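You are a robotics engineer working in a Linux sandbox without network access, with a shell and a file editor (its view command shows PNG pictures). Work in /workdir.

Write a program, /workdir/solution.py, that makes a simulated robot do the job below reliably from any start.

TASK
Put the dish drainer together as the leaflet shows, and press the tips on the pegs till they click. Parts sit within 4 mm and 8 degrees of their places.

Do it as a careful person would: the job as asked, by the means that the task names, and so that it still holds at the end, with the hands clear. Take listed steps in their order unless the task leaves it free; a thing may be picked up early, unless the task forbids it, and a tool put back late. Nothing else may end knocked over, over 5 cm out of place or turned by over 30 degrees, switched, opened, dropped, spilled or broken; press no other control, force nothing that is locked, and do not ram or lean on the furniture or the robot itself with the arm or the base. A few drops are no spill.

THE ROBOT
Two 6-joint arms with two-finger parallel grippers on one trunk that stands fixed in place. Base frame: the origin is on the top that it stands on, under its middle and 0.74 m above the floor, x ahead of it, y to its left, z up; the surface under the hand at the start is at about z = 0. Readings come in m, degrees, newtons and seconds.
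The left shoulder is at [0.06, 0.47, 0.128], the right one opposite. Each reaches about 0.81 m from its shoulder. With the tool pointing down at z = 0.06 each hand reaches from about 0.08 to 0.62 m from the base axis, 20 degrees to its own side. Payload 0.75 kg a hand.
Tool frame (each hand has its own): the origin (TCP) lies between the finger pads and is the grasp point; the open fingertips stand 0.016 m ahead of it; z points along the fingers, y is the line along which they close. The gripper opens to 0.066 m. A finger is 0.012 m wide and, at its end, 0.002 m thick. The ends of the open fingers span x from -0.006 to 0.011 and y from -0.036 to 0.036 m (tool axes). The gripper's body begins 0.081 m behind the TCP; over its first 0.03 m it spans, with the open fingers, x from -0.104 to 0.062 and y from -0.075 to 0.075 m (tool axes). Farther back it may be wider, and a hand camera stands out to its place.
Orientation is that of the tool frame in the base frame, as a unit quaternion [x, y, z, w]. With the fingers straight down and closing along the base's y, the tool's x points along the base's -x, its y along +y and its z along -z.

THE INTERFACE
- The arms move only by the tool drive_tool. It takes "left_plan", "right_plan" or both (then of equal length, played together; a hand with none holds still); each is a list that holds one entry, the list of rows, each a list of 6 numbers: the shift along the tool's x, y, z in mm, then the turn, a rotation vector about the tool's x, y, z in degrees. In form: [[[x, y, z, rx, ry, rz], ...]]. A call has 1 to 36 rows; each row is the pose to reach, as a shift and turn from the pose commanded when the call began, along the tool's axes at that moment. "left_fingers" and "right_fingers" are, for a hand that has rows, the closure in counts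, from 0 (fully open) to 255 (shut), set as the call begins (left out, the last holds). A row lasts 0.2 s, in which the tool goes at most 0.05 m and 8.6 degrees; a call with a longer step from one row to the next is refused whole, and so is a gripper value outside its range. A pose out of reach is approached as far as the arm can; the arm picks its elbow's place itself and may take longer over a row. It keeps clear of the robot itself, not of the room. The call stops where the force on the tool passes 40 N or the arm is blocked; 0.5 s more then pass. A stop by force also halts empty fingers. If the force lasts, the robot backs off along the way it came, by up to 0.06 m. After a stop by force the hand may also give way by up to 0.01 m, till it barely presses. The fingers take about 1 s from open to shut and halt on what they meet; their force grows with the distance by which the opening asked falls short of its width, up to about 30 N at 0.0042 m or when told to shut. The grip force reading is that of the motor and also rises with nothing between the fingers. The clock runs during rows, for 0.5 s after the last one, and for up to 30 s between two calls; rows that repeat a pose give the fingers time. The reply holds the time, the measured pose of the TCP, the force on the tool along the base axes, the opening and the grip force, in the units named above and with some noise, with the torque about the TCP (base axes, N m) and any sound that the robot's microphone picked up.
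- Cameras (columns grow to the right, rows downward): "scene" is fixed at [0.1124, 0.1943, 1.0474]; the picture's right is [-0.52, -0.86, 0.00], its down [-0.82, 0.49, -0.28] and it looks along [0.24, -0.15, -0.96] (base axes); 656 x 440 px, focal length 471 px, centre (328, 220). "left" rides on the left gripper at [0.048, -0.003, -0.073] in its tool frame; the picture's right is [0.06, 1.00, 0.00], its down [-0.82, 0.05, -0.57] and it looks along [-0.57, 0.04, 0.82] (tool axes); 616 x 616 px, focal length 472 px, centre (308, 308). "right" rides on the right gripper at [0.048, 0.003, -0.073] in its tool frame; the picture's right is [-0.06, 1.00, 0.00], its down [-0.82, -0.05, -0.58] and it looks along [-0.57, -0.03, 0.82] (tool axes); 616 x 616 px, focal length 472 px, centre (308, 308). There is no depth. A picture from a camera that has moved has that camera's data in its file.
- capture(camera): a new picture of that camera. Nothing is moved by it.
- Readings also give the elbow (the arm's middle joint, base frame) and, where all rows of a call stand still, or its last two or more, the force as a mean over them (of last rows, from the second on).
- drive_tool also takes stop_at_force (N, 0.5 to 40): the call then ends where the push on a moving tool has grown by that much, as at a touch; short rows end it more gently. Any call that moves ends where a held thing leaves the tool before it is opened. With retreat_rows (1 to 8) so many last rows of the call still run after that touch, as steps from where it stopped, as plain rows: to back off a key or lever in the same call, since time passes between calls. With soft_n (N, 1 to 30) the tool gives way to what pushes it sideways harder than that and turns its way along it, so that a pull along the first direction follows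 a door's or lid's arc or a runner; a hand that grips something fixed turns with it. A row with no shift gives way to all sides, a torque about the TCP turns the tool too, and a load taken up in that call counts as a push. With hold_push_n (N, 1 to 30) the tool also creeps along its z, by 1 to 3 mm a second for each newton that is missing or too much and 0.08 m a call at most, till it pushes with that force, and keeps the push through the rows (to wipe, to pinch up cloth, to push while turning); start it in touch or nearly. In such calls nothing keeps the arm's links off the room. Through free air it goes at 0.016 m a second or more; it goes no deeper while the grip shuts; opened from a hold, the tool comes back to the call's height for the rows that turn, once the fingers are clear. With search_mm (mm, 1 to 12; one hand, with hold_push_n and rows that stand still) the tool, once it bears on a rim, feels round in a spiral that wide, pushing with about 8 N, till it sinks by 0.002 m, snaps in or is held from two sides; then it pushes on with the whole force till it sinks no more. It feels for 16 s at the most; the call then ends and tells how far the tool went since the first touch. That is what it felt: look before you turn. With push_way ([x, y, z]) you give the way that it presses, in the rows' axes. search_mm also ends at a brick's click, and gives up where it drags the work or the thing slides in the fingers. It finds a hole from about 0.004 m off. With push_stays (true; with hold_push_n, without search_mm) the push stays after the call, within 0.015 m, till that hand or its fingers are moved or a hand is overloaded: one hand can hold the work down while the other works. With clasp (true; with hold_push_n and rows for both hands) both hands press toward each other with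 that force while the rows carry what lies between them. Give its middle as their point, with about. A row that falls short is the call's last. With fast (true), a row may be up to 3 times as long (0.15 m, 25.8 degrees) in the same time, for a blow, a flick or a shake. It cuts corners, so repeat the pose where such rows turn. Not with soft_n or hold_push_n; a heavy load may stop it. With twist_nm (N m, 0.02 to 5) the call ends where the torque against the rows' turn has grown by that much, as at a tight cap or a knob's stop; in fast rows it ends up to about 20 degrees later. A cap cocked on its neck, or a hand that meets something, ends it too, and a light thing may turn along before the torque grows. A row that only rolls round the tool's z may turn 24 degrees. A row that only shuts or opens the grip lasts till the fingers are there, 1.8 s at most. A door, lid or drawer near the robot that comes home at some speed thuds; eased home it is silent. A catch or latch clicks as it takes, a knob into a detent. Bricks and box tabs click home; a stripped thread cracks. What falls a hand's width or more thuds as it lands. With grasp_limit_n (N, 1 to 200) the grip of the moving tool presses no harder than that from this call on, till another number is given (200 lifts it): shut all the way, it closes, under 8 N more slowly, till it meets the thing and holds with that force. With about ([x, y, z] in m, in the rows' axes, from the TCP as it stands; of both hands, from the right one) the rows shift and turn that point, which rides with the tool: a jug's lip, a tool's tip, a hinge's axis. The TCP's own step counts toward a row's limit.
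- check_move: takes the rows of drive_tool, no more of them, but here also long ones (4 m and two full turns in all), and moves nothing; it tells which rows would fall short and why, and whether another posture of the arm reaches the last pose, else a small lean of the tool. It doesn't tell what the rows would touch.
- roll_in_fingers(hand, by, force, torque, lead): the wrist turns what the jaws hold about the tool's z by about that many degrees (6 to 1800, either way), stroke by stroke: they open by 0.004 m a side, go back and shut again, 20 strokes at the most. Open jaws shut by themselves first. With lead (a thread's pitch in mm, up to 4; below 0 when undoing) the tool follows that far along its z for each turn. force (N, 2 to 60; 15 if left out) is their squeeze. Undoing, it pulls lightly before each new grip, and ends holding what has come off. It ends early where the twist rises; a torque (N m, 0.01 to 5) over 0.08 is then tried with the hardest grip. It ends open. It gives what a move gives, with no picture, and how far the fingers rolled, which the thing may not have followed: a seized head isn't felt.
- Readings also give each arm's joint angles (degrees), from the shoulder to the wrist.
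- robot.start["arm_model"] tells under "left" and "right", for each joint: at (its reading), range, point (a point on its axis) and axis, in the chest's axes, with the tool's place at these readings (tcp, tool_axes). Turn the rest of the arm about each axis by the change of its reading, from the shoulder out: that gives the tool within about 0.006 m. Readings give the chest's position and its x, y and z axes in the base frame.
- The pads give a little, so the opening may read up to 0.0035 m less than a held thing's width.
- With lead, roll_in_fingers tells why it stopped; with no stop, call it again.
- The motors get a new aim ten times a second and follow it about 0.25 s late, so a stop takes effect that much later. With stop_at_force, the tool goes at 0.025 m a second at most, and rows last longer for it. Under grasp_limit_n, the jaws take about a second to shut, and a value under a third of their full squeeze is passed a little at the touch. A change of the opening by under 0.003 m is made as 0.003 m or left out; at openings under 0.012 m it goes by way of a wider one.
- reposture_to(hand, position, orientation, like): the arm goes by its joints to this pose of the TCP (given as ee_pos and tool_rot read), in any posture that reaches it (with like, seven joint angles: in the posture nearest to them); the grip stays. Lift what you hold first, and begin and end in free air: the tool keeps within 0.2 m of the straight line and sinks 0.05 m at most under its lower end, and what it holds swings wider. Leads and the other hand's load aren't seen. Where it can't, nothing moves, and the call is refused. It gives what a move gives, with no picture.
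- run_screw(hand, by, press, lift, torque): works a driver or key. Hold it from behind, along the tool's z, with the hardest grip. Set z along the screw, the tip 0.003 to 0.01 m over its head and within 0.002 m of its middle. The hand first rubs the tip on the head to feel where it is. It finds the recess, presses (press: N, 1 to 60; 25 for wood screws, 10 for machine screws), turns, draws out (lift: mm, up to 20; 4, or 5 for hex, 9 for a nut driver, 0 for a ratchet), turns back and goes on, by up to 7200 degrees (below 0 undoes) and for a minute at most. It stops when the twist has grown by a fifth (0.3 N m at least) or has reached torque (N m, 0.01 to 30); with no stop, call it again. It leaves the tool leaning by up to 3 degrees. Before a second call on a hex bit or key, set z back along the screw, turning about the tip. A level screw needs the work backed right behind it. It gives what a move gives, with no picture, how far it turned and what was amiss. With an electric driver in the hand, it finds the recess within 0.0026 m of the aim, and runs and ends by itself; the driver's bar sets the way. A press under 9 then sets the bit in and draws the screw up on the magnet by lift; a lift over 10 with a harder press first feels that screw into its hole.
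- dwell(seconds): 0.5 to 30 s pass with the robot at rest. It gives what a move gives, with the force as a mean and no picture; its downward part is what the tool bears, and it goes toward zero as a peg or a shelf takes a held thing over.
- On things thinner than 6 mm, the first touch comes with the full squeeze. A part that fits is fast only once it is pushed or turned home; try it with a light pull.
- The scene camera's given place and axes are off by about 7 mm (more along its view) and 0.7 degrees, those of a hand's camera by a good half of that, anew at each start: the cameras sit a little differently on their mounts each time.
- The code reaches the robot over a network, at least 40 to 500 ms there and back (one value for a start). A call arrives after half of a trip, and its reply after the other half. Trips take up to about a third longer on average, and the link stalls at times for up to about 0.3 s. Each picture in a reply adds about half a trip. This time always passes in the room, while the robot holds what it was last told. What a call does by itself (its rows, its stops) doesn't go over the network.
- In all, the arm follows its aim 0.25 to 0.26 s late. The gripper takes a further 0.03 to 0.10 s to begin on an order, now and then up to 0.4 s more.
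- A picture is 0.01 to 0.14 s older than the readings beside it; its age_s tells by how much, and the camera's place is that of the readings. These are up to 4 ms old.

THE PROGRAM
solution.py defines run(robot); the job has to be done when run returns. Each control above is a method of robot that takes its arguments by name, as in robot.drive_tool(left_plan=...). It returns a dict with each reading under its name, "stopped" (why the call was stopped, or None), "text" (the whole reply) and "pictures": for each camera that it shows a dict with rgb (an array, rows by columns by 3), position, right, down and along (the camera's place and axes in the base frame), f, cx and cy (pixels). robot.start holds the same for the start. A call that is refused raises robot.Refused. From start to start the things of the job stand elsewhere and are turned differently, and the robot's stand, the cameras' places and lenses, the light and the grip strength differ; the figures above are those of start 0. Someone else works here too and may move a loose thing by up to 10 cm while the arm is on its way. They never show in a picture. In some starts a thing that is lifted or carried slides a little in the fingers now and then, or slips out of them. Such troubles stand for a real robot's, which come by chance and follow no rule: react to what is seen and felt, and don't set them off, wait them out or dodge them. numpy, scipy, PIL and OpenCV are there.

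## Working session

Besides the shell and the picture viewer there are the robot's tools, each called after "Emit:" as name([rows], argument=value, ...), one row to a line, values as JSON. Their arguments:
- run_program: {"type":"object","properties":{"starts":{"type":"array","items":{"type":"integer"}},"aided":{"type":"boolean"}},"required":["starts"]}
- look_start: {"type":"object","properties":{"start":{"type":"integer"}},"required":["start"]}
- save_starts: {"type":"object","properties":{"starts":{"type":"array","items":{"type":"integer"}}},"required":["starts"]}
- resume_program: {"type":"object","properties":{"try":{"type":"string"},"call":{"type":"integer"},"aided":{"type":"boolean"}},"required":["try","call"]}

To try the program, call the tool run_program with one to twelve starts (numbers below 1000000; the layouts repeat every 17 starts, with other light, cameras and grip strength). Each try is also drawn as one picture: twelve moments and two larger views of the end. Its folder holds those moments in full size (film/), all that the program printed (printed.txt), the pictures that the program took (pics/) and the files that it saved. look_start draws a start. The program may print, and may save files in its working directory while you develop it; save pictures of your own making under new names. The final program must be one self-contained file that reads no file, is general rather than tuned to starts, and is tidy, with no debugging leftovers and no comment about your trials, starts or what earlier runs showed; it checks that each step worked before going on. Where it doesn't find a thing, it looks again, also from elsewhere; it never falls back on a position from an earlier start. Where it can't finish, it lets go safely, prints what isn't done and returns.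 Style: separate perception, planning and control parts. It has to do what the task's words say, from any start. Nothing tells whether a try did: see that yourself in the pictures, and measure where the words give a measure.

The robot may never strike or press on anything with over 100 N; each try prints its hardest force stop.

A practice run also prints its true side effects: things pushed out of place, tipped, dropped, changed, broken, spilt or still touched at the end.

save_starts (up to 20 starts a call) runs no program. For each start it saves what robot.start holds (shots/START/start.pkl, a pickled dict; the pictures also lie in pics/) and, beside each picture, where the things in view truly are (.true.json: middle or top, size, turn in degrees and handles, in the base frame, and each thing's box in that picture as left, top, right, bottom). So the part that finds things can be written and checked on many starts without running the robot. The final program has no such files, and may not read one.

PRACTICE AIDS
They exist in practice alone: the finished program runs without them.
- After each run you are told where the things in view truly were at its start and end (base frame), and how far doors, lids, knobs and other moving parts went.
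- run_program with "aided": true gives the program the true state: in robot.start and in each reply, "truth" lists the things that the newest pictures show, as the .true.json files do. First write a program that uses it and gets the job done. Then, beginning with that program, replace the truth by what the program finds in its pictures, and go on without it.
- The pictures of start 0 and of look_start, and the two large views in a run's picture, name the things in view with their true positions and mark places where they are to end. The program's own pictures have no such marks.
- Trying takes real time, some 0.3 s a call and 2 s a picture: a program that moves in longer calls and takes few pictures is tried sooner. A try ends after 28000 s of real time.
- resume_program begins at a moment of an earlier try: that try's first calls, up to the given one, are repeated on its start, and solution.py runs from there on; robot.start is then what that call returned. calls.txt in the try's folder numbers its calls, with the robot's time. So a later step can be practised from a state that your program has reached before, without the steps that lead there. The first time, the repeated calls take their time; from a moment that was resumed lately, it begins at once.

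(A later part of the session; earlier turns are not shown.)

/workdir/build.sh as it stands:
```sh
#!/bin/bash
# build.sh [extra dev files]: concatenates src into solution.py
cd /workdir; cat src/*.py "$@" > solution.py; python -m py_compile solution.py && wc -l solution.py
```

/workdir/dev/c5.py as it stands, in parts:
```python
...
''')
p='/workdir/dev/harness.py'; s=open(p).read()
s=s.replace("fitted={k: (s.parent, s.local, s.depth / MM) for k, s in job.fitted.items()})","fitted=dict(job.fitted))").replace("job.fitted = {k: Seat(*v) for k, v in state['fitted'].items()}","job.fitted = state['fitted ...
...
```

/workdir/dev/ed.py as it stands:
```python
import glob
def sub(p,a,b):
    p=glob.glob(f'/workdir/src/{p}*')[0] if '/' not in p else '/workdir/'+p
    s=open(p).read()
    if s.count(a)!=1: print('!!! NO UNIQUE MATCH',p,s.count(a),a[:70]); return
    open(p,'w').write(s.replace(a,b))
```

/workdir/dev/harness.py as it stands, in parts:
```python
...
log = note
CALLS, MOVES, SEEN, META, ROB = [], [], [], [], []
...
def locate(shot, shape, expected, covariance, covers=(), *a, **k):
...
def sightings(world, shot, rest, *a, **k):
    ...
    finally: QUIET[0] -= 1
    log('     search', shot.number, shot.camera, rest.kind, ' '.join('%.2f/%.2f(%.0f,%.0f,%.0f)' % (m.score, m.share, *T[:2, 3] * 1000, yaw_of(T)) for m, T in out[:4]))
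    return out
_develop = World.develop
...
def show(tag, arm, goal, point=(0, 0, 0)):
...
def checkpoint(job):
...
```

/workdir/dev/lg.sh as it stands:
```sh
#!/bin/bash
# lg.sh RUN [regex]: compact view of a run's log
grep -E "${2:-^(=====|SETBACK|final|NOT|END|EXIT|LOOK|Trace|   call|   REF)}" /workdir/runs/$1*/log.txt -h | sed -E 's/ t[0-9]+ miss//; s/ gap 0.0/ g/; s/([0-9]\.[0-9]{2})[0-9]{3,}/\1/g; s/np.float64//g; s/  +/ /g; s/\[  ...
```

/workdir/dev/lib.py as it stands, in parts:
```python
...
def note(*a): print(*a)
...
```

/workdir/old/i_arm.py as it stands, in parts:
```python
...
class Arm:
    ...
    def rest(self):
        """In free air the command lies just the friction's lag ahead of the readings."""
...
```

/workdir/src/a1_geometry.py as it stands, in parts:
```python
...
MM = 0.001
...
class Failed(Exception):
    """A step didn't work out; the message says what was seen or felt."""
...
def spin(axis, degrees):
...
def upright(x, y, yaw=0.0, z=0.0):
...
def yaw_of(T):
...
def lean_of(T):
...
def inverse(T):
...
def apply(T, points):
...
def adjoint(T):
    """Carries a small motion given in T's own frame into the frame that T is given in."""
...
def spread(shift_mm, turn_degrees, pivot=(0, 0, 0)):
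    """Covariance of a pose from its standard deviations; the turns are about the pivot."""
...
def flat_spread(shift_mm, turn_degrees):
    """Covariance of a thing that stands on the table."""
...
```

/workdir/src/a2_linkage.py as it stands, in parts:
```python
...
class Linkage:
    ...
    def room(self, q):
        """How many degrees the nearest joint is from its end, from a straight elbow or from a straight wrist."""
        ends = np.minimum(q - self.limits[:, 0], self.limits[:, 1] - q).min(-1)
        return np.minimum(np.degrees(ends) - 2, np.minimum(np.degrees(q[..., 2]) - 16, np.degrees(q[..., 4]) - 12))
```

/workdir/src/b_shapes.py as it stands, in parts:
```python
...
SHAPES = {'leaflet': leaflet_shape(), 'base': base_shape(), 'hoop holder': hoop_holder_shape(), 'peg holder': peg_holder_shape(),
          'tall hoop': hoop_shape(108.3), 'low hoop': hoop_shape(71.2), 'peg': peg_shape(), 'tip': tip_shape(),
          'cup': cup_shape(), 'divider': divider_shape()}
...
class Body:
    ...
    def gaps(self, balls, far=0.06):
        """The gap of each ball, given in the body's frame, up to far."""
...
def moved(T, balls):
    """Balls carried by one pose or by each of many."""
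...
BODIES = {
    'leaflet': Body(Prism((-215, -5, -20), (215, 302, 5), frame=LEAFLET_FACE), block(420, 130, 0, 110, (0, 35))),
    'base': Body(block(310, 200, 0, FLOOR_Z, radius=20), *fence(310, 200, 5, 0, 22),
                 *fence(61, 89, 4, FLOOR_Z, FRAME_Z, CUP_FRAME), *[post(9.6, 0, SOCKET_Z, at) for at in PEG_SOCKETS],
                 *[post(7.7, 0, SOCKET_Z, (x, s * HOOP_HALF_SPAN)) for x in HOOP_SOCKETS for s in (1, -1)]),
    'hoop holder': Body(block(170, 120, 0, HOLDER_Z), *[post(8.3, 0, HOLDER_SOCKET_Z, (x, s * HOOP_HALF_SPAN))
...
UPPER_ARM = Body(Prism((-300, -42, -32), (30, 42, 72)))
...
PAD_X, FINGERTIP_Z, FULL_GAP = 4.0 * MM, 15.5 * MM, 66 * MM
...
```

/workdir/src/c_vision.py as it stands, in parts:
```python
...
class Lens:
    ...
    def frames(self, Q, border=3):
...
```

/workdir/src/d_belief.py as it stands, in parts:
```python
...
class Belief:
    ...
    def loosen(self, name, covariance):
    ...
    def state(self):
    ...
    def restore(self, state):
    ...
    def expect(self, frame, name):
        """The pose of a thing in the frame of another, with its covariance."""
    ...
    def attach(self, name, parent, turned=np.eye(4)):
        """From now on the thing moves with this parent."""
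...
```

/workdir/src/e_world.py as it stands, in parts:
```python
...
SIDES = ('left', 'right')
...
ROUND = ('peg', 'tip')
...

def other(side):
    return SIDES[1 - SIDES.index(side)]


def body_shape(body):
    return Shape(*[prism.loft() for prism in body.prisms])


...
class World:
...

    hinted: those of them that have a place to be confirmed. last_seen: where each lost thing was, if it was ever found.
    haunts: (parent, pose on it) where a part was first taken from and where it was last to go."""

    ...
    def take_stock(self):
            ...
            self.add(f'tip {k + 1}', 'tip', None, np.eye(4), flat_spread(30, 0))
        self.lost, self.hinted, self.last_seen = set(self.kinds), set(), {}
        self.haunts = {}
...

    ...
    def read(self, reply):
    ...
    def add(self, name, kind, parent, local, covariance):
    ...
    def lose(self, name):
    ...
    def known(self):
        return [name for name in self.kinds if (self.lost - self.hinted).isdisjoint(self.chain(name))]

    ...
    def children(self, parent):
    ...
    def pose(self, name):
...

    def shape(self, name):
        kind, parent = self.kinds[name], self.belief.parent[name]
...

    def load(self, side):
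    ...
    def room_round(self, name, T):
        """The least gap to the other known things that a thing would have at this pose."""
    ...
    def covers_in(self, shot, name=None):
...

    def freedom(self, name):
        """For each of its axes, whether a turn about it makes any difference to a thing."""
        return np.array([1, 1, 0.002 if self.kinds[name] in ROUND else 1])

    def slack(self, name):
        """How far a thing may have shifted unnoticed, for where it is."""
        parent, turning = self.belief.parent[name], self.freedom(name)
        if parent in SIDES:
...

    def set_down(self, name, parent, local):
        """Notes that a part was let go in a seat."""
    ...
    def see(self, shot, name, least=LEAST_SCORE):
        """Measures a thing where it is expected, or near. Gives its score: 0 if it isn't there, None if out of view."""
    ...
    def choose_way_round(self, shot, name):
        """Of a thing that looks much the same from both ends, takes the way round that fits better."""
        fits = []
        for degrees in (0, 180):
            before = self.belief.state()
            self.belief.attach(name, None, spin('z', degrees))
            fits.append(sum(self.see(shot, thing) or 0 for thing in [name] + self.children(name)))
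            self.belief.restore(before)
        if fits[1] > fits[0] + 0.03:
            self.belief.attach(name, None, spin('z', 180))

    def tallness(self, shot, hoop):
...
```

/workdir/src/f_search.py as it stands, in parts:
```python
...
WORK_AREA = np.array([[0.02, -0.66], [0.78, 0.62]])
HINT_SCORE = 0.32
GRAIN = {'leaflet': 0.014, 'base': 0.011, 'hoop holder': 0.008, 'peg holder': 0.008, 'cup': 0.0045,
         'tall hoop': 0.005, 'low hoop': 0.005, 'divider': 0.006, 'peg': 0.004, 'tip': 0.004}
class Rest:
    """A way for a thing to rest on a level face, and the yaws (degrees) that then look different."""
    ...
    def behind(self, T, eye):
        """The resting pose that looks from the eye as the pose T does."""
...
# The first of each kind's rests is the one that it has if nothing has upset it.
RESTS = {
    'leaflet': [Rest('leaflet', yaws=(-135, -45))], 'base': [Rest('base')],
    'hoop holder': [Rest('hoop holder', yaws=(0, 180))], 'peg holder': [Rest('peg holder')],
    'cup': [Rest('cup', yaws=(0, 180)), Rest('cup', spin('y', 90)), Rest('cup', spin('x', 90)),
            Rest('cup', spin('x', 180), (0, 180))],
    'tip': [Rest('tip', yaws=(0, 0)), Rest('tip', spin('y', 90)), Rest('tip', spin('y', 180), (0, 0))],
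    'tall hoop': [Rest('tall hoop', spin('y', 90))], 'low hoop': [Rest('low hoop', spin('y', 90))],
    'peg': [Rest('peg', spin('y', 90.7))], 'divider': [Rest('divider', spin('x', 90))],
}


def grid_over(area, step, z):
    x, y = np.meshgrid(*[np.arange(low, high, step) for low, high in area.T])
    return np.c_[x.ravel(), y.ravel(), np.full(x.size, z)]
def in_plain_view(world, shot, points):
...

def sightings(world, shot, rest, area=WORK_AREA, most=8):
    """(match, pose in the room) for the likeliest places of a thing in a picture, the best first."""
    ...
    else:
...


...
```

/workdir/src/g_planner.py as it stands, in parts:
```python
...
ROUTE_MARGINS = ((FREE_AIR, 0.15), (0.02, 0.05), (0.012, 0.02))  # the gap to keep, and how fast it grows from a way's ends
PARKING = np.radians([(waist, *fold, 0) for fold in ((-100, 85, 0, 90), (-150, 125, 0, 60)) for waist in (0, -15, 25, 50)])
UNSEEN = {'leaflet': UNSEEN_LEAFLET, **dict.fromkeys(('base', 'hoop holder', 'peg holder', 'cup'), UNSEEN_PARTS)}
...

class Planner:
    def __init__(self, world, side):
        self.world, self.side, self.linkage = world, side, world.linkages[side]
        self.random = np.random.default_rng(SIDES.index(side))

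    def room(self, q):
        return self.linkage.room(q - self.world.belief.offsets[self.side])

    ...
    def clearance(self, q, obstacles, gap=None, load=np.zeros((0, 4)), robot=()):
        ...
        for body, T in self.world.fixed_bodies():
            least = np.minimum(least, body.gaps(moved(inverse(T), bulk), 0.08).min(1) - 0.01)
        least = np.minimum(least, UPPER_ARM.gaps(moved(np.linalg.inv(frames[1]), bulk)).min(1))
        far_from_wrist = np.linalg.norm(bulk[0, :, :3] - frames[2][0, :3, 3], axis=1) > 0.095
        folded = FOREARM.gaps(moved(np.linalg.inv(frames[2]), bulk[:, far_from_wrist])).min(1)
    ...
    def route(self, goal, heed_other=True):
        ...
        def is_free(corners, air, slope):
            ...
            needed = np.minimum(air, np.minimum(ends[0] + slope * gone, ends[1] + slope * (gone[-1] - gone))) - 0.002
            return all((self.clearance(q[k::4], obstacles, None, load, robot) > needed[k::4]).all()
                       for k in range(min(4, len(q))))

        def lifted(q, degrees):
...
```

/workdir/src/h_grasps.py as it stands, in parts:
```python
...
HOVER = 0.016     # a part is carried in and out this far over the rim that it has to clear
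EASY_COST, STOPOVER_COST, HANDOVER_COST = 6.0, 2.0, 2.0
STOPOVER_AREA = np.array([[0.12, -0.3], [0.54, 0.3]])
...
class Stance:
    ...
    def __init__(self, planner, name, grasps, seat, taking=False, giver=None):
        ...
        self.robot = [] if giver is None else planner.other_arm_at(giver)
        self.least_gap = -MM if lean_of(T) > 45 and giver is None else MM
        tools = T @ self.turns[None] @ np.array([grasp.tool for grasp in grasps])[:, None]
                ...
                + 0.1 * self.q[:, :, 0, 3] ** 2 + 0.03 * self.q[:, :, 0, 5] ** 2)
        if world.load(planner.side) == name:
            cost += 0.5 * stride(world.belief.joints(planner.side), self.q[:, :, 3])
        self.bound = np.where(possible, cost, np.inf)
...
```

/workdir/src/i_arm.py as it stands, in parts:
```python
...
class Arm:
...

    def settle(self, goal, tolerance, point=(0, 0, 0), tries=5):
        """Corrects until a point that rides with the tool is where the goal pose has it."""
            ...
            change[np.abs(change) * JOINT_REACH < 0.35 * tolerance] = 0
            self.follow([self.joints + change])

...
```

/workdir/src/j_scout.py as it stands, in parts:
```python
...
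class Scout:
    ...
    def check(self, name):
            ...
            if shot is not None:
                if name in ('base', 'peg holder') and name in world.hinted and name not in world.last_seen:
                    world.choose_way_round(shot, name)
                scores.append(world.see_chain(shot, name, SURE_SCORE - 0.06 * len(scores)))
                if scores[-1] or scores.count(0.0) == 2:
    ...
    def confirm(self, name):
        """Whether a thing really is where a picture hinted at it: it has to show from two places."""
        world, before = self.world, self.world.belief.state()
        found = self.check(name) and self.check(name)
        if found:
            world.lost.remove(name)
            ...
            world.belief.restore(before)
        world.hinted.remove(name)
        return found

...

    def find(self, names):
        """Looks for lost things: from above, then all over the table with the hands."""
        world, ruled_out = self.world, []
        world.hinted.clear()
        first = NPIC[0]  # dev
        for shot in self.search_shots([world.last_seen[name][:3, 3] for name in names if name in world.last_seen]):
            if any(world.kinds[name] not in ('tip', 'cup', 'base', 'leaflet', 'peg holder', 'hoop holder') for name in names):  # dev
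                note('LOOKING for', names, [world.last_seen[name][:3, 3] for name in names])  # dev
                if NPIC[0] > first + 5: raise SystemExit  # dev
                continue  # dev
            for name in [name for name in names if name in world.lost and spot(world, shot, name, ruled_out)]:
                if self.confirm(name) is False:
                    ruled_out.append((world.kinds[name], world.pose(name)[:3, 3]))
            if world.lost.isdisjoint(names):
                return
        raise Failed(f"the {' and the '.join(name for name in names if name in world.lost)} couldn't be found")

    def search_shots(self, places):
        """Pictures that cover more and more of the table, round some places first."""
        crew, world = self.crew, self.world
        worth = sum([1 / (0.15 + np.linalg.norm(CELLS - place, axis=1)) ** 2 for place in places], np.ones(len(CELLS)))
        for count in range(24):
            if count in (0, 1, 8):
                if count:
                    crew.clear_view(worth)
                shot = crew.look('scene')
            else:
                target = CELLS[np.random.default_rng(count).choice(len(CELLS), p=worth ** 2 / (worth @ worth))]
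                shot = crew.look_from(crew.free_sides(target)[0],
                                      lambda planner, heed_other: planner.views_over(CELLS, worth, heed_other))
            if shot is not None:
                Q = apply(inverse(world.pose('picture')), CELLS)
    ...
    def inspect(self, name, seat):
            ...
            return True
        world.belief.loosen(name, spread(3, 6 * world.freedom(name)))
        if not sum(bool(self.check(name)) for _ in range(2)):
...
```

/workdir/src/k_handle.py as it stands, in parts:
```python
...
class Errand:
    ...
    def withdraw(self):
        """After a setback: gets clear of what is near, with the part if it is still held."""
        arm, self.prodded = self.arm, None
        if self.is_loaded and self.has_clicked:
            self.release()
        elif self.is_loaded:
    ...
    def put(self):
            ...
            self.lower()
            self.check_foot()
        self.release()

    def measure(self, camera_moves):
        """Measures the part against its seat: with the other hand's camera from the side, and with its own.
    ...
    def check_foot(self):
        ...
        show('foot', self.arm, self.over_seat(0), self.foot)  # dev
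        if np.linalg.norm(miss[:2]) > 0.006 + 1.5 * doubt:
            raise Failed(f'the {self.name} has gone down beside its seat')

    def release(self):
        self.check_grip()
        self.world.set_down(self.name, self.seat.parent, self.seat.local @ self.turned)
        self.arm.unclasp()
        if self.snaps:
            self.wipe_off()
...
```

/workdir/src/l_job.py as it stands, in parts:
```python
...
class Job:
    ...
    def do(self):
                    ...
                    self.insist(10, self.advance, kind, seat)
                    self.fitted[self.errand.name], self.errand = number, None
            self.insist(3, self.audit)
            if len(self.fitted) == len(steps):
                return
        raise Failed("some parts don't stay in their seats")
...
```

```bash
cd /workdir/dev && PYTHONPATH=. python - <<'E'
from ed import sub
sub('a2', '''        """How many degrees the nearest joint is from its end, from a straight elbow or from a straight wrist."""
        ends = np.minimum(q - self.limits[:, 0], self.limits[:, 1] - q).min(-1)
        return np.minimum(np.degrees(ends) - 2, np.minimum(np.degrees(q[..., 2]) - 16, np.degrees(q[..., 4]) - 12))
''', '''        """How many degrees the arm is from a joint's end, a straight elbow or wrist, or a wrist over the shoulder."""
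        ends = np.minimum(q - self.limits[:, 0], self.limits[:, 1] - q).min(-1)
        ahead = np.cos(q[..., 1]) + np.cos(q[..., 1] + q[..., 2])
        return np.min([np.degrees(angle) - least for angle, least in ((ends, 2), (q[..., 2], 16), (q[..., 4], 12), (ahead, 11))], 0)
''')
sub('g_', '(-150, 125, 0, 60)', '(-133, 120, 0, 62)')
sub('g_', '''body.gaps(moved(inverse(T), bulk), 0.08).min(1) - 0.01)
        least = np.minimum(least, UPPER_ARM.gaps(moved(np.linalg.inv(frames[1]), bulk)).min(1))
''', '''body.gaps(moved(inverse(T), bulk), 0.09).min(1) - 0.02)
        least = np.minimum(least, UPPER_ARM.gaps(moved(np.linalg.inv(frames[1]), bulk), 0.11).min(1) - 0.04)
''')
sub('g_', '''            return all((self.clearance(q[k::4], obstacles, None, load, robot) > needed[k::4]).all()
                       for k in range(min(4, len(q))))
''', '''            return self.room(q).min() >= min(0, self.room(q[[0, -1]]).min()) and all(
                (self.clearance(q[k::4], obstacles, None, load, robot) > needed[k::4]).all() for k in range(min(4, len(q))))
''')
sub('g_', '''class Planner:
    def __init__(self, world, side):
        self.world, self.side, self.linkage = world, side, world.linkages[side]
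        self.random = np.random.default_rng(SIDES.index(side))
''', '''class Planner:
    """mishaps: the postures in which the part under way has met with a setback."""

    def __init__(self, world, side):
        self.world, self.side, self.linkage = world, side, world.linkages[side]
        self.random, self.mishaps = np.random.default_rng(SIDES.index(side)), []
''')
sub('h_', '''        if world.load(planner.side) == name:
''', '''        for mishap in planner.mishaps:
            cost += MISHAP_COST * np.exp(-(stride(self.q, mishap).min(2) / 0.06) ** 2)
        if world.load(planner.side) == name:
''')
sub('h_', 'EASY_COST, STOPOVER_COST, HANDOVER_COST = 6.0, 2.0, 2.0', 'EASY_COST, STOPOVER_COST, HANDOVER_COST, MISHAP_COST = 6.0, 2.0, 2.0, 0.7')
sub('h_', "self.least_gap = -MM if lean_of(T) > 45 and giver is None else MM", "self.least_gap = -2 * MM if lean_of(T) > 45 and giver is None else MM")
sub('k_', '''        arm, self.prodded = self.arm, None
''', '''        arm, self.prodded = self.arm, None
        arm.planner.mishaps.append(arm.joints)
''')
sub('l_', '''                    self.fitted[self.errand.name], self.errand = number, None
''', '''                    self.fitted[self.errand.name], self.errand = number, None
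                    for planner in self.planners:
                        planner.mishaps.clear()
''')
sub('k_', '''        if np.linalg.norm(miss[:2]) > 0.006 + 1.5 * doubt:
            raise Failed(f'the {self.name} has gone down beside its seat')
''', '''        if np.linalg.norm(miss[:2]) > 0.006 + 1.5 * doubt:
            raise Failed(f'the {self.name} has gone down beside its seat')

    def stand_upright(self):
        """A tall hoop has play in its sockets, and topples as far as that goes unless it is let go upright."""
        self.arm.settle(self.over_seat(0.001), 0.001, tries=3, touching=True)
        show('upright', self.arm, self.over_seat(0))  # dev
''')
sub('k_', '''            self.check_foot()
''', '''            self.check_foot()
            if self.kind == 'tall hoop':
                self.stand_upright()
''')
sub('i_', "def settle(self, goal, tolerance, point=(0, 0, 0), tries=5):", "def settle(self, goal, tolerance, point=(0, 0, 0), tries=5, touching=False):")
sub('i_', "self.follow([self.joints + change])", "self.follow([self.joints + change], touching)")

# ---- search for fallen parts
sub('f_', '''RESTS = {
    'leaflet': [Rest('leaflet', yaws=(-135, -45))], 'base': [Rest('base')],
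    'hoop holder': [Rest('hoop holder', yaws=(0, 180))], 'peg holder': [Rest('peg holder')],
    'cup': [Rest('cup', yaws=(0, 180)), Rest('cup', spin('y', 90)), Rest('cup', spin('x', 90)),
            Rest('cup', spin('x', 180), (0, 180))],
    'tip': [Rest('tip', yaws=(0, 0)), Rest('tip', spin('y', 90)), Rest('tip', spin('y', 180), (0, 0))],
    'tall hoop': [Rest('tall hoop', spin('y', 90))], 'low hoop': [Rest('low hoop', spin('y', 90))],
    'peg': [Rest('peg', spin('y', 90.7))], 'divider': [Rest('divider', spin('x', 90))],
}
''', '''RESTS = {
    'leaflet': [Rest('leaflet', yaws=(-135, -45))], 'base': [Rest('base')],
    'hoop holder': [Rest('hoop holder', yaws=(0, 180))], 'peg holder': [Rest('peg holder')],
    'cup': [Rest('cup', yaws=(0, 180)), Rest('cup', spin('y', 90)), Rest('cup', spin('x', 90)),
            Rest('cup', spin('x', 180), (0, 180))],
    'tip': [Rest('tip', yaws=(0, 0)), Rest('tip', spin('y', 90)), Rest('tip', spin('y', 180), (0, 0))],
    'tall hoop': [Rest('tall hoop', spin('y', 90))], 'low hoop': [Rest('low hoop', spin('y', 90))],
    'peg': [Rest('peg', spin('y', 90.7))], 'divider': [Rest('divider', spin('x', 90))],
}
# A part that has fallen may also lean on something.
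LEANS = {kind: [Rest(kind, spin(axis, degrees)) for degrees in (12, 38, 64, 116, 142, 168)]
         for kind, axis in (('tall hoop', 'y'), ('low hoop', 'y'), ('peg', 'y'), ('divider', 'x'))}
''')
s=open('/workdir/src/f_search.py').read()
s=s[:s.index('def sightings(')]+'''def levels_under(world, places):
    """About how high a fallen part would lie at each of the places."""
    inside = [(np.abs(apply(inverse(world.pose(name)), places)[:, :2]) < BODIES[name].high[:2]).all(1)
              for name in ('base', 'hoop holder', 'peg holder') if name in world.known()]
    return np.where(np.any(inside, 0), 0.022, 0.0)


def doubt_about_middle(kind, T, shift_mm, turn_degrees):
    """The covariance of a pose from its standard deviations along the room's axes."""
    carry = np.r_[1, 1, 1, freedom(kind)][:, None] * adjoint(pose(SHAPES[kind].middle, T[:3, :3].T))
    return carry @ spread(shift_mm, turn_degrees) @ carry.T


def sightings(world, shot, rest, area, fallen):
    """(match, pose in the room) for the likeliest places of a thing in a picture."""
    shape, grain, camera = SHAPES[rest.kind], GRAIN[rest.kind], world.pose('picture')
    back = inverse(camera)
    places = grid_over(area, 1.3 * grain, rest.middle[2])
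    places[:, 2] += fallen * levels_under(world, places)
    places = places[shot.frames(apply(back, places)) if shape.reach > 0.15 else in_plain_view(world, shot, places)]
    if not len(places):
        return []
    doubt = np.sqrt(np.diag(world.belief.expect(None, 'picture')[1]))
    tilt, depth = np.degrees(doubt[3:].max()) + 7 * fallen, doubt[:3].max() / MM + 6 * fallen
    near = (grain / MM * 0.8, grain / MM * 0.8, depth + 0.3), (tilt, tilt, np.degrees(0.6 * rest.yaw_step) + 0.01)
    covers, found = world.covers_in(shot), []
    for T in sweep(world, shot, rest, places, 5 if fallen else 8):
        match = locate(shot, shape, back @ T, doubt_about_middle(rest.kind, T, *near), covers, 1)
        found.append((match, camera @ match.M if fallen else rest.behind(camera @ match.M, camera[:3, 3])))
    return found


def spot(world, shot, name, ruled_out=(), area=WORK_AREA):
    """Searches a picture for a lost thing, and puts it where it is likeliest. True if there is such a place."""
    kind, fallen = world.kinds[name], name in world.haunts
    rests = RESTS[kind] + LEANS.get(kind, []) if fallen else RESTS[kind][:1]
    found = [sighting for rest in rests for sighting in sightings(world, shot, rest, area, fallen)]
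    for match, T in sorted(found, key=lambda item: -item[0].score * min(1.0, item[0].share / 0.6)):
        if match.score < HINT_SCORE or match.share < 0.35 or world.room_round(name, T) < (-0.012 if fallen else -0.005):
            continue
        if any(kind == wrong and np.linalg.norm(apply(T, SHAPES[kind].middle) - place) < 0.02 for wrong, place in ruled_out):
            continue
        if not fallen and name in world.last_seen and T[:3, 0] @ world.last_seen[name][:3, 0] < 0:
            T = T @ spin('z', 180)
        doubt = flat_spread(15, 0 if kind in ROUND else 5) + spread(2, 0.5) * (kind == 'leaflet')
        world.add(name, kind, None, T, doubt_about_middle(kind, T, 10, (8, 8, 5)) if fallen else doubt)
        world.hinted[name] = 0.0
        return True
    return False


def look_again(world, shot, name):
    """Makes sure from a near picture how a thing that was hinted at rests, and which way round."""
    if name in world.haunts and not world.hinted[name]:
        del world.hinted[name]
        spot(world, shot, name, area=world.middle(name)[:2] + [[-0.04], [0.04]])
        world.hinted[name] = 0.0
    if world.kinds[name] in FLIPS and (name in world.haunts or name not in world.last_seen):
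        world.choose_way_round(shot, name)
'''
open('/workdir/src/f_search.py','w').write(s)
sub('e_', '''    def freedom(self, name):
        """For each of its axes, whether a turn about it makes any difference to a thing."""
        return np.array([1, 1, 0.002 if self.kinds[name] in ROUND else 1])

''', '')
sub('e_', '''def body_shape(body):''', '''def freedom(kind):
    """For each of its axes, whether a turn about it makes any difference to a thing."""
    return np.array([1, 1, 0.002 if kind in ROUND else 1])


def body_shape(body):''')
sub('e_', "self.belief.parent[name], self.freedom(name)", "self.belief.parent[name], freedom(self.kinds[name])")
sub('j_', "6 * world.freedom(name)", "6 * freedom(world.kinds[name])")
sub('e_', '''    def shape(self, name):''', '''    def middle(self, name):
        return apply(self.pose(name), SHAPES[self.kinds[name]].middle)

    def shape(self, name):''')
sub('e_', '''        fits = []
        for degrees in (0, 180):
            before = self.belief.state()
            self.belief.attach(name, None, spin('z', degrees))
            fits.append(sum(self.see(shot, thing) or 0 for thing in [name] + self.children(name)))
            self.belief.restore(before)
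        if fits[1] > fits[0] + 0.03:
            self.belief.attach(name, None, spin('z', 180))
''', '''        fits, flip = [], FLIPS[self.kinds[name]]
        for turned in (np.eye(4), flip):
            before = self.belief.state()
            self.belief.attach(name, None, turned)
            fits.append(sum(self.see(shot, thing) or 0 for thing in [name] + self.children(name)))
            self.belief.restore(before)
        note('  way round', name, fits, self.hinted[name])  # dev
        lead = self.hinted[name] + fits[0] - fits[1]
        if lead < 0:
            self.belief.attach(name, None, flip)
        self.hinted[name] = abs(lead)
''')
sub('e_', '''

def other(side):''', '''FLIPS = {**dict.fromkeys(('base', 'peg holder'), spin('z', 180)),
         **{kind: pose(2 * SHAPES[kind].middle) @ spin('y', 180) for kind in ('cup', 'divider', 'peg', 'tip')}}


def other(side):''')
sub('e_', "set(self.kinds), set(), {}", "set(self.kinds), {}, {}")
sub('e_', "(self.lost - self.hinted)", "(self.lost - set(self.hinted))")
sub('e_', '''    hinted: those of them that have a place to be confirmed. last_seen: where each lost thing was, if it was ever found.
''', '''    hinted: those of them that have a place to be confirmed, each with how much better it fits so than the other way round.
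    last_seen: where each lost thing was, if it was ever found.
''')
sub('j_', '''                if name in ('base', 'peg holder') and name in world.hinted and name not in world.last_seen:
                    world.choose_way_round(shot, name)
''', '''                if name in world.hinted:
                    look_again(world, shot, name)
''')
sub('j_', '''        """Whether a thing really is where a picture hinted at it: it has to show from two places."""
        world, before = self.world, self.world.belief.state()
        found = self.check(name) and self.check(name)
''', '''        """Whether a thing really is where a picture hinted at it: it has to show from several places."""
        world, before, found = self.world, self.world.belief.state(), True
        for _ in range(3 if name in world.haunts else 2):
            found = found and self.check(name)
''')
sub('j_', "        world.hinted.remove(name)\n", "        del world.hinted[name]\n")
s=open('/workdir/src/j_scout.py').read()
a=s.index('    def find(self, names):'); b=s.index('    def search_shots')
s=s[:a]+'''    def find(self, names):
        """Looks for lost things: where a part may have slid back or in, from above, then all over the table."""
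        world, ruled_out = self.world, []
        world.hinted.clear()
        places = [world.last_seen[name][:3, 3] for name in names if name in world.last_seen]
        for name in names:
            for parent, local in world.haunts.get(name, ()):
                places.append((world.pose(parent) @ local)[:3, 3])
                if name in world.lost and parent in world.known():
                    self.try_seat(name, parent, local)
        shots = self.search_shots(places)
        while not world.lost.isdisjoint(names):
            shot = next(shots, None)
            if shot is None:
                raise Failed(f"the {' and the '.join(name for name in names if name in world.lost)} couldn't be found")
            for name in [name for name in names if name in world.lost and spot(world, shot, name, ruled_out)]:
                place = world.middle(name)
                if self.confirm(name) is False:
                    ruled_out.append((world.kinds[name], place))
        note('FOUND', [(name, (world.middle(name) * 1000).round(), round(lean_of(world.pose(name)))) for name in names if name in world.last_seen])  # dev

    def try_seat(self, name, parent, local):
        """Looks whether a lost part sits in this seat."""
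        world = self.world
        world.set_down(name, parent, local)
        world.belief.loosen(name, spread((0.5, 0.5, 3), 2 * freedom(world.kinds[name])))
        world.lost.remove(name)
        if not (self.check(name) and self.check(name)):
            world.lose(name)

'''+s[b:]
open('/workdir/src/j_scout.py','w').write(s)
E
grep -n "hinted" ../src/*.py | cut -c1-140
```

```text
../src/e_world.py:40:    hinted: those of them that have a place to be confirmed, each with how much better it fits so than the other way ro
../src/e_world.py:65:        self.lost, self.hinted, self.last_seen = set(self.kinds), {}, {}
../src/e_world.py:107:        return [name for name in self.kinds if (self.lost - set(self.hinted)).isdisjoint(self.chain(name))]
../src/e_world.py:249:        note('  way round', name, fits, self.hinted[name])  # dev
../src/e_world.py:250:        lead = self.hinted[name] + fits[0] - fits[1]
../src/e_world.py:253:        self.hinted[name] = abs(lead)
../src/f_search.py:135:        world.hinted[name] = 0.0
../src/f_search.py:141:    """Makes sure from a near picture how a thing that was hinted at rests, and which way round."""
../src/f_search.py:142:    if name in world.haunts and not world.hinted[name]:
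../src/f_search.py:143:        del world.hinted[name]
../src/f_search.py:145:        world.hinted[name] = 0.0
../src/j_scout.py:112:                if name in world.hinted:
../src/j_scout.py:121:        """Whether a thing really is where a picture hinted at it: it has to show from several places."""
../src/j_scout.py:129:        del world.hinted[name]
../src/j_scout.py:167:        world.hinted.clear()
```

```bash
cd /workdir/dev && cat > drops.py <<'E'

# ---------------------------------------------------------------- dev: forced drops
RNG = np.random.default_rng()
DROPPED = {}
_send = Arm.send
def send(self, aims, **options):
    name = self.world.load(self.side)
    if name and name not in DROPPED: DROPPED[name] = None if RNG.random() > P_DROP.get(self.world.kinds[name], 0) else int(RNG.random() > 0.3)
    if name and DROPPED[name] is not None and not options and len(aims) > 3:
        if DROPPED[name] == 0:
            DROPPED[name] = None
            k = RNG.integers(1, len(aims) - 2)
            _send(self, aims[:k]); log('DROP', name, 'call', ROB[0].n, (self.world.middle(name) * 1000).round())
            _send(self, aims[k:], **{f'{self.side}_fingers': int(max(0, 255 * (1 - (self.gap + 0.012) / FULL_GAP)))})
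            return self.set_gap(0)
        DROPPED[name] -= 1
    _send(self, aims, **options)
Arm.send = send
_find = Scout.find
def find(self, names):
    _find(self, names)
    for name in names:
        if name in self.world.haunts: log('TRUTH', [(t['name'], t['centre'], t.get('yaw')) for t in ROB[0].truth or () if np.linalg.norm(np.array(t['centre']) - self.world.middle(name)) < 0.03])
Scout.find = find
def do(self):
    if 'low hoop' not in self.world.kinds.values(): self.insist(3, self.scout.survey)
    for number, (kind, seat) in enumerate(leaflet_steps(self.world)):
        if number in self.fitted.values(): continue
        checkpoint(self)
        try: self.insist(6, self.advance, kind, seat)
        except Failed as f:
            log('NOT DONE', kind, f)
            if self.errand is None: continue
            if self.errand.is_loaded: self.errand.arm.set_gap(FULL_GAP); self.world.lose(self.errand.name)
            if self.errand.name in self.world.lost: self.world.lost.remove(self.errand.name); self.world.belief.put(self.errand.name, None, pose((0, 0, -1)), spread(1, 1))
        self.fitted[self.errand.name], self.errand = number, None
        for planner in self.planners: planner.mishaps.clear()
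Job.do = do
E
PYTHONPATH=. python - <<'E'
from ed import sub
sub('dev/harness.py', '''    log('     search', shot.number, shot.camera, rest.kind, ' '.join('%.2f/%.2f(%.0f,%.0f,%.0f)' % (m.score, m.share, *T[:2, 3] * 1000, yaw_of(T)) for m, T in out[:4]))
''', '''    out.sort(key=lambda item: -item[0].score * min(1.0, item[0].share / 0.6))
    log('     search', shot.number, shot.camera, rest.kind, round(lean_of(rest.pose)), ' '.join('%.2f/%.2f(%.0f,%.0f,%.0f|%.0f,%.0f)' % (m.score, m.share, *apply(T, SHAPES[rest.kind].middle) * 1000, yaw_of(T), lean_of(T)) for m, T in out[:3]))
''')
E
echo "P_DROP = {'tall hoop': .5, 'low hoop': .5, 'cup': .7, 'divider': .7, 'peg': .4, 'tip': .5}" > pd.py; cd ..; ./build.sh dev/harness.py dev/drops.py dev/pd.py; sed -i 's/LOOK|/LOOK|DROP|FOUND|TRUTH|/' dev/lg.sh
```

```text
2670 solution.py
```

Emit:
run_program(starts=[1,2], aided=true)

```text
start 1: the program ran to its end; ended at 1359 s after 663 calls; force stops 0; side effects: none; picture: runs/028_start1/film.png
truly, at the start (base frame, m): drainer base middle [0.241, 0.068, 0.017], turned 162.0 degrees; tall plate hoop middle [0.453, 0.335, 0.072], turned -89.0 degrees; tall plate hoop middle [0.455, 0.255, 0.072], turned -89.0 degrees; low plate hoop middle [0.452, 0.375, 0.054], turned -89.0 degrees; low plate hoop middle [0.454, 0.295, 0.054], turned -89.0 degrees; glass peg middle [0.487, -0.121, 0.077], turned -91.0 degrees; glass peg middle [0.486, -0.166, 0.077], turned -91.0 degrees; glass peg middle [0.485, -0.211, 0.077], turned -91.0 degrees; cutlery cup middle [0.261, -0.344, 0.045], turned 122.0 degrees; cup divider middle [0.484, -0.26, 0.074], turned -91.0 degrees; peg tip middle [0.262, -0.472, 0.011], turned 91.0 degrees; peg tip middle [0.41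, -0.11, 0.011], turned -75.0 degrees; peg tip middle [0.426, -0.423, 0.011], turned -1.0 degrees; peg holder middle [0.485, -0.196, 0.021], turned -91.0 degrees; drainer leaflet middle [0.648, 0.141, 0.133], turned -84.0 degrees; hoop holder middle [0.453, 0.315, 0.021], turned -89.0 degrees
truly, at the end (base frame, m): drainer base middle [0.241, 0.068, 0.017], turned 162.0 degrees; tall plate hoop middle [0.36, 0.029, 0.068], turned 162.0 degrees; tall plate hoop middle [0.332, 0.038, 0.068], turned 162.0 degrees; low plate hoop middle [0.31, 0.198, 0.003], turned 100.0 degrees; low plate hoop middle [0.552, 0.246, 0.03], turned -175.0 degrees; glass peg middle [0.197, 0.03, 0.073], turned -49.0 degrees; glass peg middle [0.229, 0.125, 0.073], turned -49.0 degrees; glass peg middle [0.154, 0.155, 0.073], turned -35.0 degrees; cutlery cup middle [0.13, 0.065, 0.059], turned -18.0 degrees; cup divider middle [0.621, -0.224, 0.002], turned 72.0 degrees; peg tip middle [0.472, -0.152, 0.028], turned 128.0 degrees; peg tip middle [0.229, 0.125, 0.133], turned -27.0 degrees; peg tip middle [0.196, 0.03, 0.133], turned -36.0 degrees; hoop holder middle [0.451, 0.323, 0.021], turned -87.0 degrees; carbon cartridge middle [0.4, -0.745, 0.056], turned -90.0 degrees; peg holder middle [0.485, -0.196, 0.021], turned -91.0 degrees
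Setback: the hoop 4 has left the fingers.
Setback: the hoop 4 isn't where it was.
Setback: the hoop 4 has been shifted.
Setback: no hand can bring the low hoop to its place.
Setback: no hand can bring the low hoop to its place.
Setback: no hand can bring the low hoop to its place.
Setback: the hoop 2 has left the fingers.
Setback: the hoop 2 isn't where it was.
Setback: the hoop 2 isn't where it was.
Setback: the hoop 2 has been shifted.
Setback: the hoop 2 isn't where it was.
Setback: the hoop 2 isn't where it was.
Setback: the cup isn't where it was.
Setback: the cup isn't where it was.
Setback: the divider has left the fingers.
Setback: no hand can bring the divider to its place.
Setback: no hand can bring the divider to its place.
Setback: no hand can bring the divider to its place.
Setback: no hand can bring the divider to its place.
Setback: no hand can bring the divider to its place.
Setback: the tip 3 has left the fingers.
Setback: the tip 2 has left the fingers.
Setback: no hand can bring the tip to its place.
Setback: no hand can bring the tip to its place.
Setback: no hand can bring the tip to its place.
Setback: no hand can bring the tip to its place.
Setback: no hand can bring the tip to its place.

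start 2: the program ran to its end; ended at 1524 s after 606 calls; force stops 0; side effects: none; picture: runs/028_start2/film.png
truly, at the start (base frame, m): drainer base middle [0.249, 0.063, 0.017], turned 11.0 degrees; tall plate hoop middle [0.327, 0.381, 0.072], turned -96.0 degrees; tall plate hoop middle [0.319, 0.302, 0.072], turned -96.0 degrees; low plate hoop middle [0.332, 0.421, 0.054], turned -96.0 degrees; low plate hoop middle [0.323, 0.341, 0.054], turned -96.0 degrees; glass peg middle [0.457, -0.128, 0.077], turned -90.0 degrees; glass peg middle [0.457, -0.173, 0.077], turned -90.0 degrees; glass peg middle [0.456, -0.218, 0.077], turned -90.0 degrees; cutlery cup middle [0.335, -0.384, 0.045], turned -79.0 degrees; cup divider middle [0.456, -0.267, 0.074], turned -90.0 degrees; peg tip middle [0.291, -0.264, 0.011], turned 83.0 degrees; peg tip middle [0.304, -0.137, 0.011], turned -143.0 degrees; peg tip middle [0.317, -0.225, 0.011], turned 72.0 degrees; peg holder middle [0.456, -0.203, 0.021], turned -90.0 degrees; hoop holder middle [0.325, 0.361, 0.021], turned -96.0 degrees; drainer leaflet middle [0.635, 0.102, 0.133], turned -97.0 degrees
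truly, at the end (base frame, m): drainer base middle [0.249, 0.063, 0.017], turned 11.0 degrees; tall plate hoop middle [0.127, 0.039, 0.068], turned -169.0 degrees; tall plate hoop middle [0.161, 0.045, 0.068], turned -169.0 degrees; low plate hoop middle [0.451, 0.2, 0.003], turned 87.0 degrees; low plate hoop middle [0.192, 0.051, 0.05], turned -169.0 degrees; glass peg middle [0.368, 0.031, 0.073], turned -71.0 degrees; glass peg middle [0.607, -0.302, 0.008], turned 118.0 degrees; glass peg middle [0.269, 0.118, 0.073], turned -48.0 degrees; cutlery cup middle [0.345, 0.121, 0.059], turned -169.0 degrees; cup divider middle [0.371, -0.266, 0.002], turned -18.0 degrees; peg tip middle [0.268, 0.118, 0.134], turned -45.0 degrees; peg tip middle [0.368, 0.031, 0.133], turned -117.0 degrees; peg tip middle [0.317, -0.225, 0.011], turned 72.0 degrees; hoop holder middle [0.324, 0.362, 0.021], turned -96.0 degrees; carbon cartridge middle [0.4, -0.745, 0.056], turned -90.0 degrees; peg holder middle [0.455, -0.204, 0.021], turned -90.0 degrees
Setback: the hoop 4 has left the fingers.
Setback: the hoop 4 isn't where it was.
Setback: the hoop 4 isn't where it was.
Setback: the hoop 4 isn't where it was.
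Setback: the hoop 4 isn't where it was.
Setback: the hoop 4 has been shifted.
Setback: the divider has left the fingers.
Setback: no hand can bring the divider to its place.
Setback: no hand can bring the divider to its place.
Setback: no hand can bring the divider to its place.
Setback: no hand can bring the divider to its place.
Setback: no hand can bring the divider to its place.
Setback: the peg 2 has left the fingers.
Setback: no hand can bring the peg to its place.
Setback: no hand can bring the peg to its place.
Setback: no hand can bring the peg to its place.
Setback: no hand can bring the peg to its place.
Setback: no hand can bring the peg to its place.
Setback: no hand can bring the tip to its place.
Setback: no hand can bring the tip to its place.
Setback: no hand can bring the tip to its place.
Setback: no hand can bring the tip to its place.
Setback: no hand can bring the tip to its place.
Setback: no hand can bring the tip to its place.
Not fitted: ['tip 1']
```

```bash
cd /workdir; for s in 1 2; do dev/lg.sh 028_start$s '^(=====|SETBACK|NOT|END|DROP|FOUND|TRUTH|   call)' | grep -v "no hand" | grep -v "heard: snap" | uniq; done
```

```text
FOUND []
===== hoop 3 left to base pitch 12 cost 0.1
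===== hoop 1 left to base pitch 0 cost 0.0
===== hoop 4 left to base pitch 12 cost 0.2
DROP hoop 4 call 157 [251. 175. 282.]
 call 158 drive_tool None ['heard: thud']
SETBACK 159 the hoop 4 has left the fingers
FOUND [('hoop 4', array([216., -51., 51.]), 26)]
TRUTH []
===== hoop 4 right to base pitch 28 cost 0.5
SETBACK 181 the hoop 4 isn't where it was
FOUND [('hoop 4', array([134., -3., 22.]), 12)]
TRUTH []
===== hoop 4 left to base pitch 12 cost 0.4
SETBACK 212 the hoop 4 has been shifted
===== hoop 2 left to base pitch 0 cost 0.0
DROP hoop 2 call 228 [462. 294. 239.]
 call 229 drive_tool None ['heard: thud']
SETBACK 231 the hoop 2 has left the fingers
FOUND [('hoop 2', array([208., -38., 30.]), 25)]
TRUTH []
===== hoop 2 right to base pitch 18 cost 0.3
SETBACK 260 the hoop 2 isn't where it was
===== hoop 2 left to base pitch 12 cost 0.2
SETBACK 271 the hoop 2 isn't where it was
===== hoop 2 right to base pitch 12 cost 0.2
SETBACK 283 the hoop 2 has been shifted
===== hoop 2 left to base pitch 12 cost 0.2
SETBACK 295 the hoop 2 isn't where it was
===== hoop 2 right to base pitch 18 cost 0.5
SETBACK 314 the hoop 2 isn't where it was
NOT DONE low hoop the hoop 2 isn't where it was
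===== cup right to table pitch 135 cost 2.7
===== cup left to base pitch 50 cost 1.6
SETBACK 338 the cup isn't where it was
===== cup left to base pitch 40 cost 1.7
SETBACK 348 the cup isn't where it was
===== cup left to base pitch 50 cost 1.8
===== divider right to cup pitch 40 cost 1.4
DROP divider call 388 [554. -238. 446.]
 call 389 drive_tool None ['heard: thud']
SETBACK 391 the divider has left the fingers
FOUND [('divider', array([618., -234., -1.]), 90)]
TRUTH [('cup divider', [0.621, -0.224, 0.002], 72.0)]
===== peg 3 right to base pitch 30 cost 0.6
===== peg 2 right to base pitch 30 cost 0.6
===== peg 1 right to base pitch 10 cost 0.1
===== tip 1 right to peg 1 pitch 0 cost 2.8
DROP tip 1 call 532 [199. 28. 142.]
===== tip 3 right to peg 2 pitch 30 cost 4.1
DROP tip 3 call 554 [407. -117. 15.]
SETBACK 556 the tip 3 has left the fingers
FOUND [('tip 3', array([408., -115., 8.]), 0)]
TRUTH [('peg tip', [0.41, -0.109, 0.011], -77.0)]
===== tip 3 right to table pitch 0 cost 4.1
===== tip 3 left to peg 2 pitch 0 cost 2.5
===== tip 2 right to peg 3 pitch 30 cost 4.2
DROP tip 2 call 634 [374. -104. 150.]
 call 635 drive_tool None ['heard: thud']
SETBACK 637 the tip 2 has left the fingers
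FOUND [('tip 2', array([469., -159., 27.]), 84)]
TRUTH [('peg tip', [0.472, -0.152, 0.028], 128.0)]
END real 1060 sim 1359 calls 663 pics 203
FOUND []
===== hoop 3 left to base pitch 0 cost 0.0
===== hoop 1 left to base pitch 0 cost 0.0
===== hoop 2 left to base pitch 25 cost 0.6
===== hoop 4 left to base pitch 0 cost 0.0
DROP hoop 4 call 150 [359. 318. 127.]
SETBACK 152 the hoop 4 has left the fingers
FOUND [('hoop 4', array([639., -515., 77.]), 13)]
TRUTH []
===== hoop 4 right to base pitch 25 cost 0.5
SETBACK 178 the hoop 4 isn't where it was
===== hoop 4 right to base pitch 12 cost 0.5
SETBACK 190 the hoop 4 isn't where it was
===== hoop 4 right to base pitch 12 cost 0.8
SETBACK 202 the hoop 4 isn't where it was
===== hoop 4 right to base pitch 25 cost 0.8
SETBACK 214 the hoop 4 isn't where it was
===== hoop 4 right to base pitch 28 cost 1.0
SETBACK 225 the hoop 4 has been shifted
NOT DONE low hoop the hoop 4 has been shifted
===== cup right to base pitch 40 cost 1.6
DROP cup call 242 [350. 123. 79.]
===== divider right to cup pitch 70 cost 4.8
DROP divider call 318 [426. -235. 169.]
 call 319 drive_tool None ['heard: thud']
SETBACK 322 the divider has left the fingers
FOUND [('divider', array([374., -264., -1.]), 90)]
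TRUTH [('cup divider', [0.371, -0.266, 0.002], -18.0)]
===== peg 3 right to base pitch 30 cost 0.6
===== peg 2 right to base pitch 10 cost 0.1
DROP peg 2 call 402 [451. -179. 229.]
 call 403 drive_tool None ['heard: thud']
SETBACK 404 the peg 2 has left the fingers
FOUND [('peg 2', array([221., -515., -3.]), 90)]
TRUTH []
===== peg 1 right to base pitch 20 cost 0.3
===== tip 2 right to peg 1 pitch 20 cost 3.5
===== tip 3 right to peg 3 pitch 30 cost 4.1
DROP tip 3 call 591 [274. 119. 147.]
END real 1633 sim 1524 calls 606 pics 194
```

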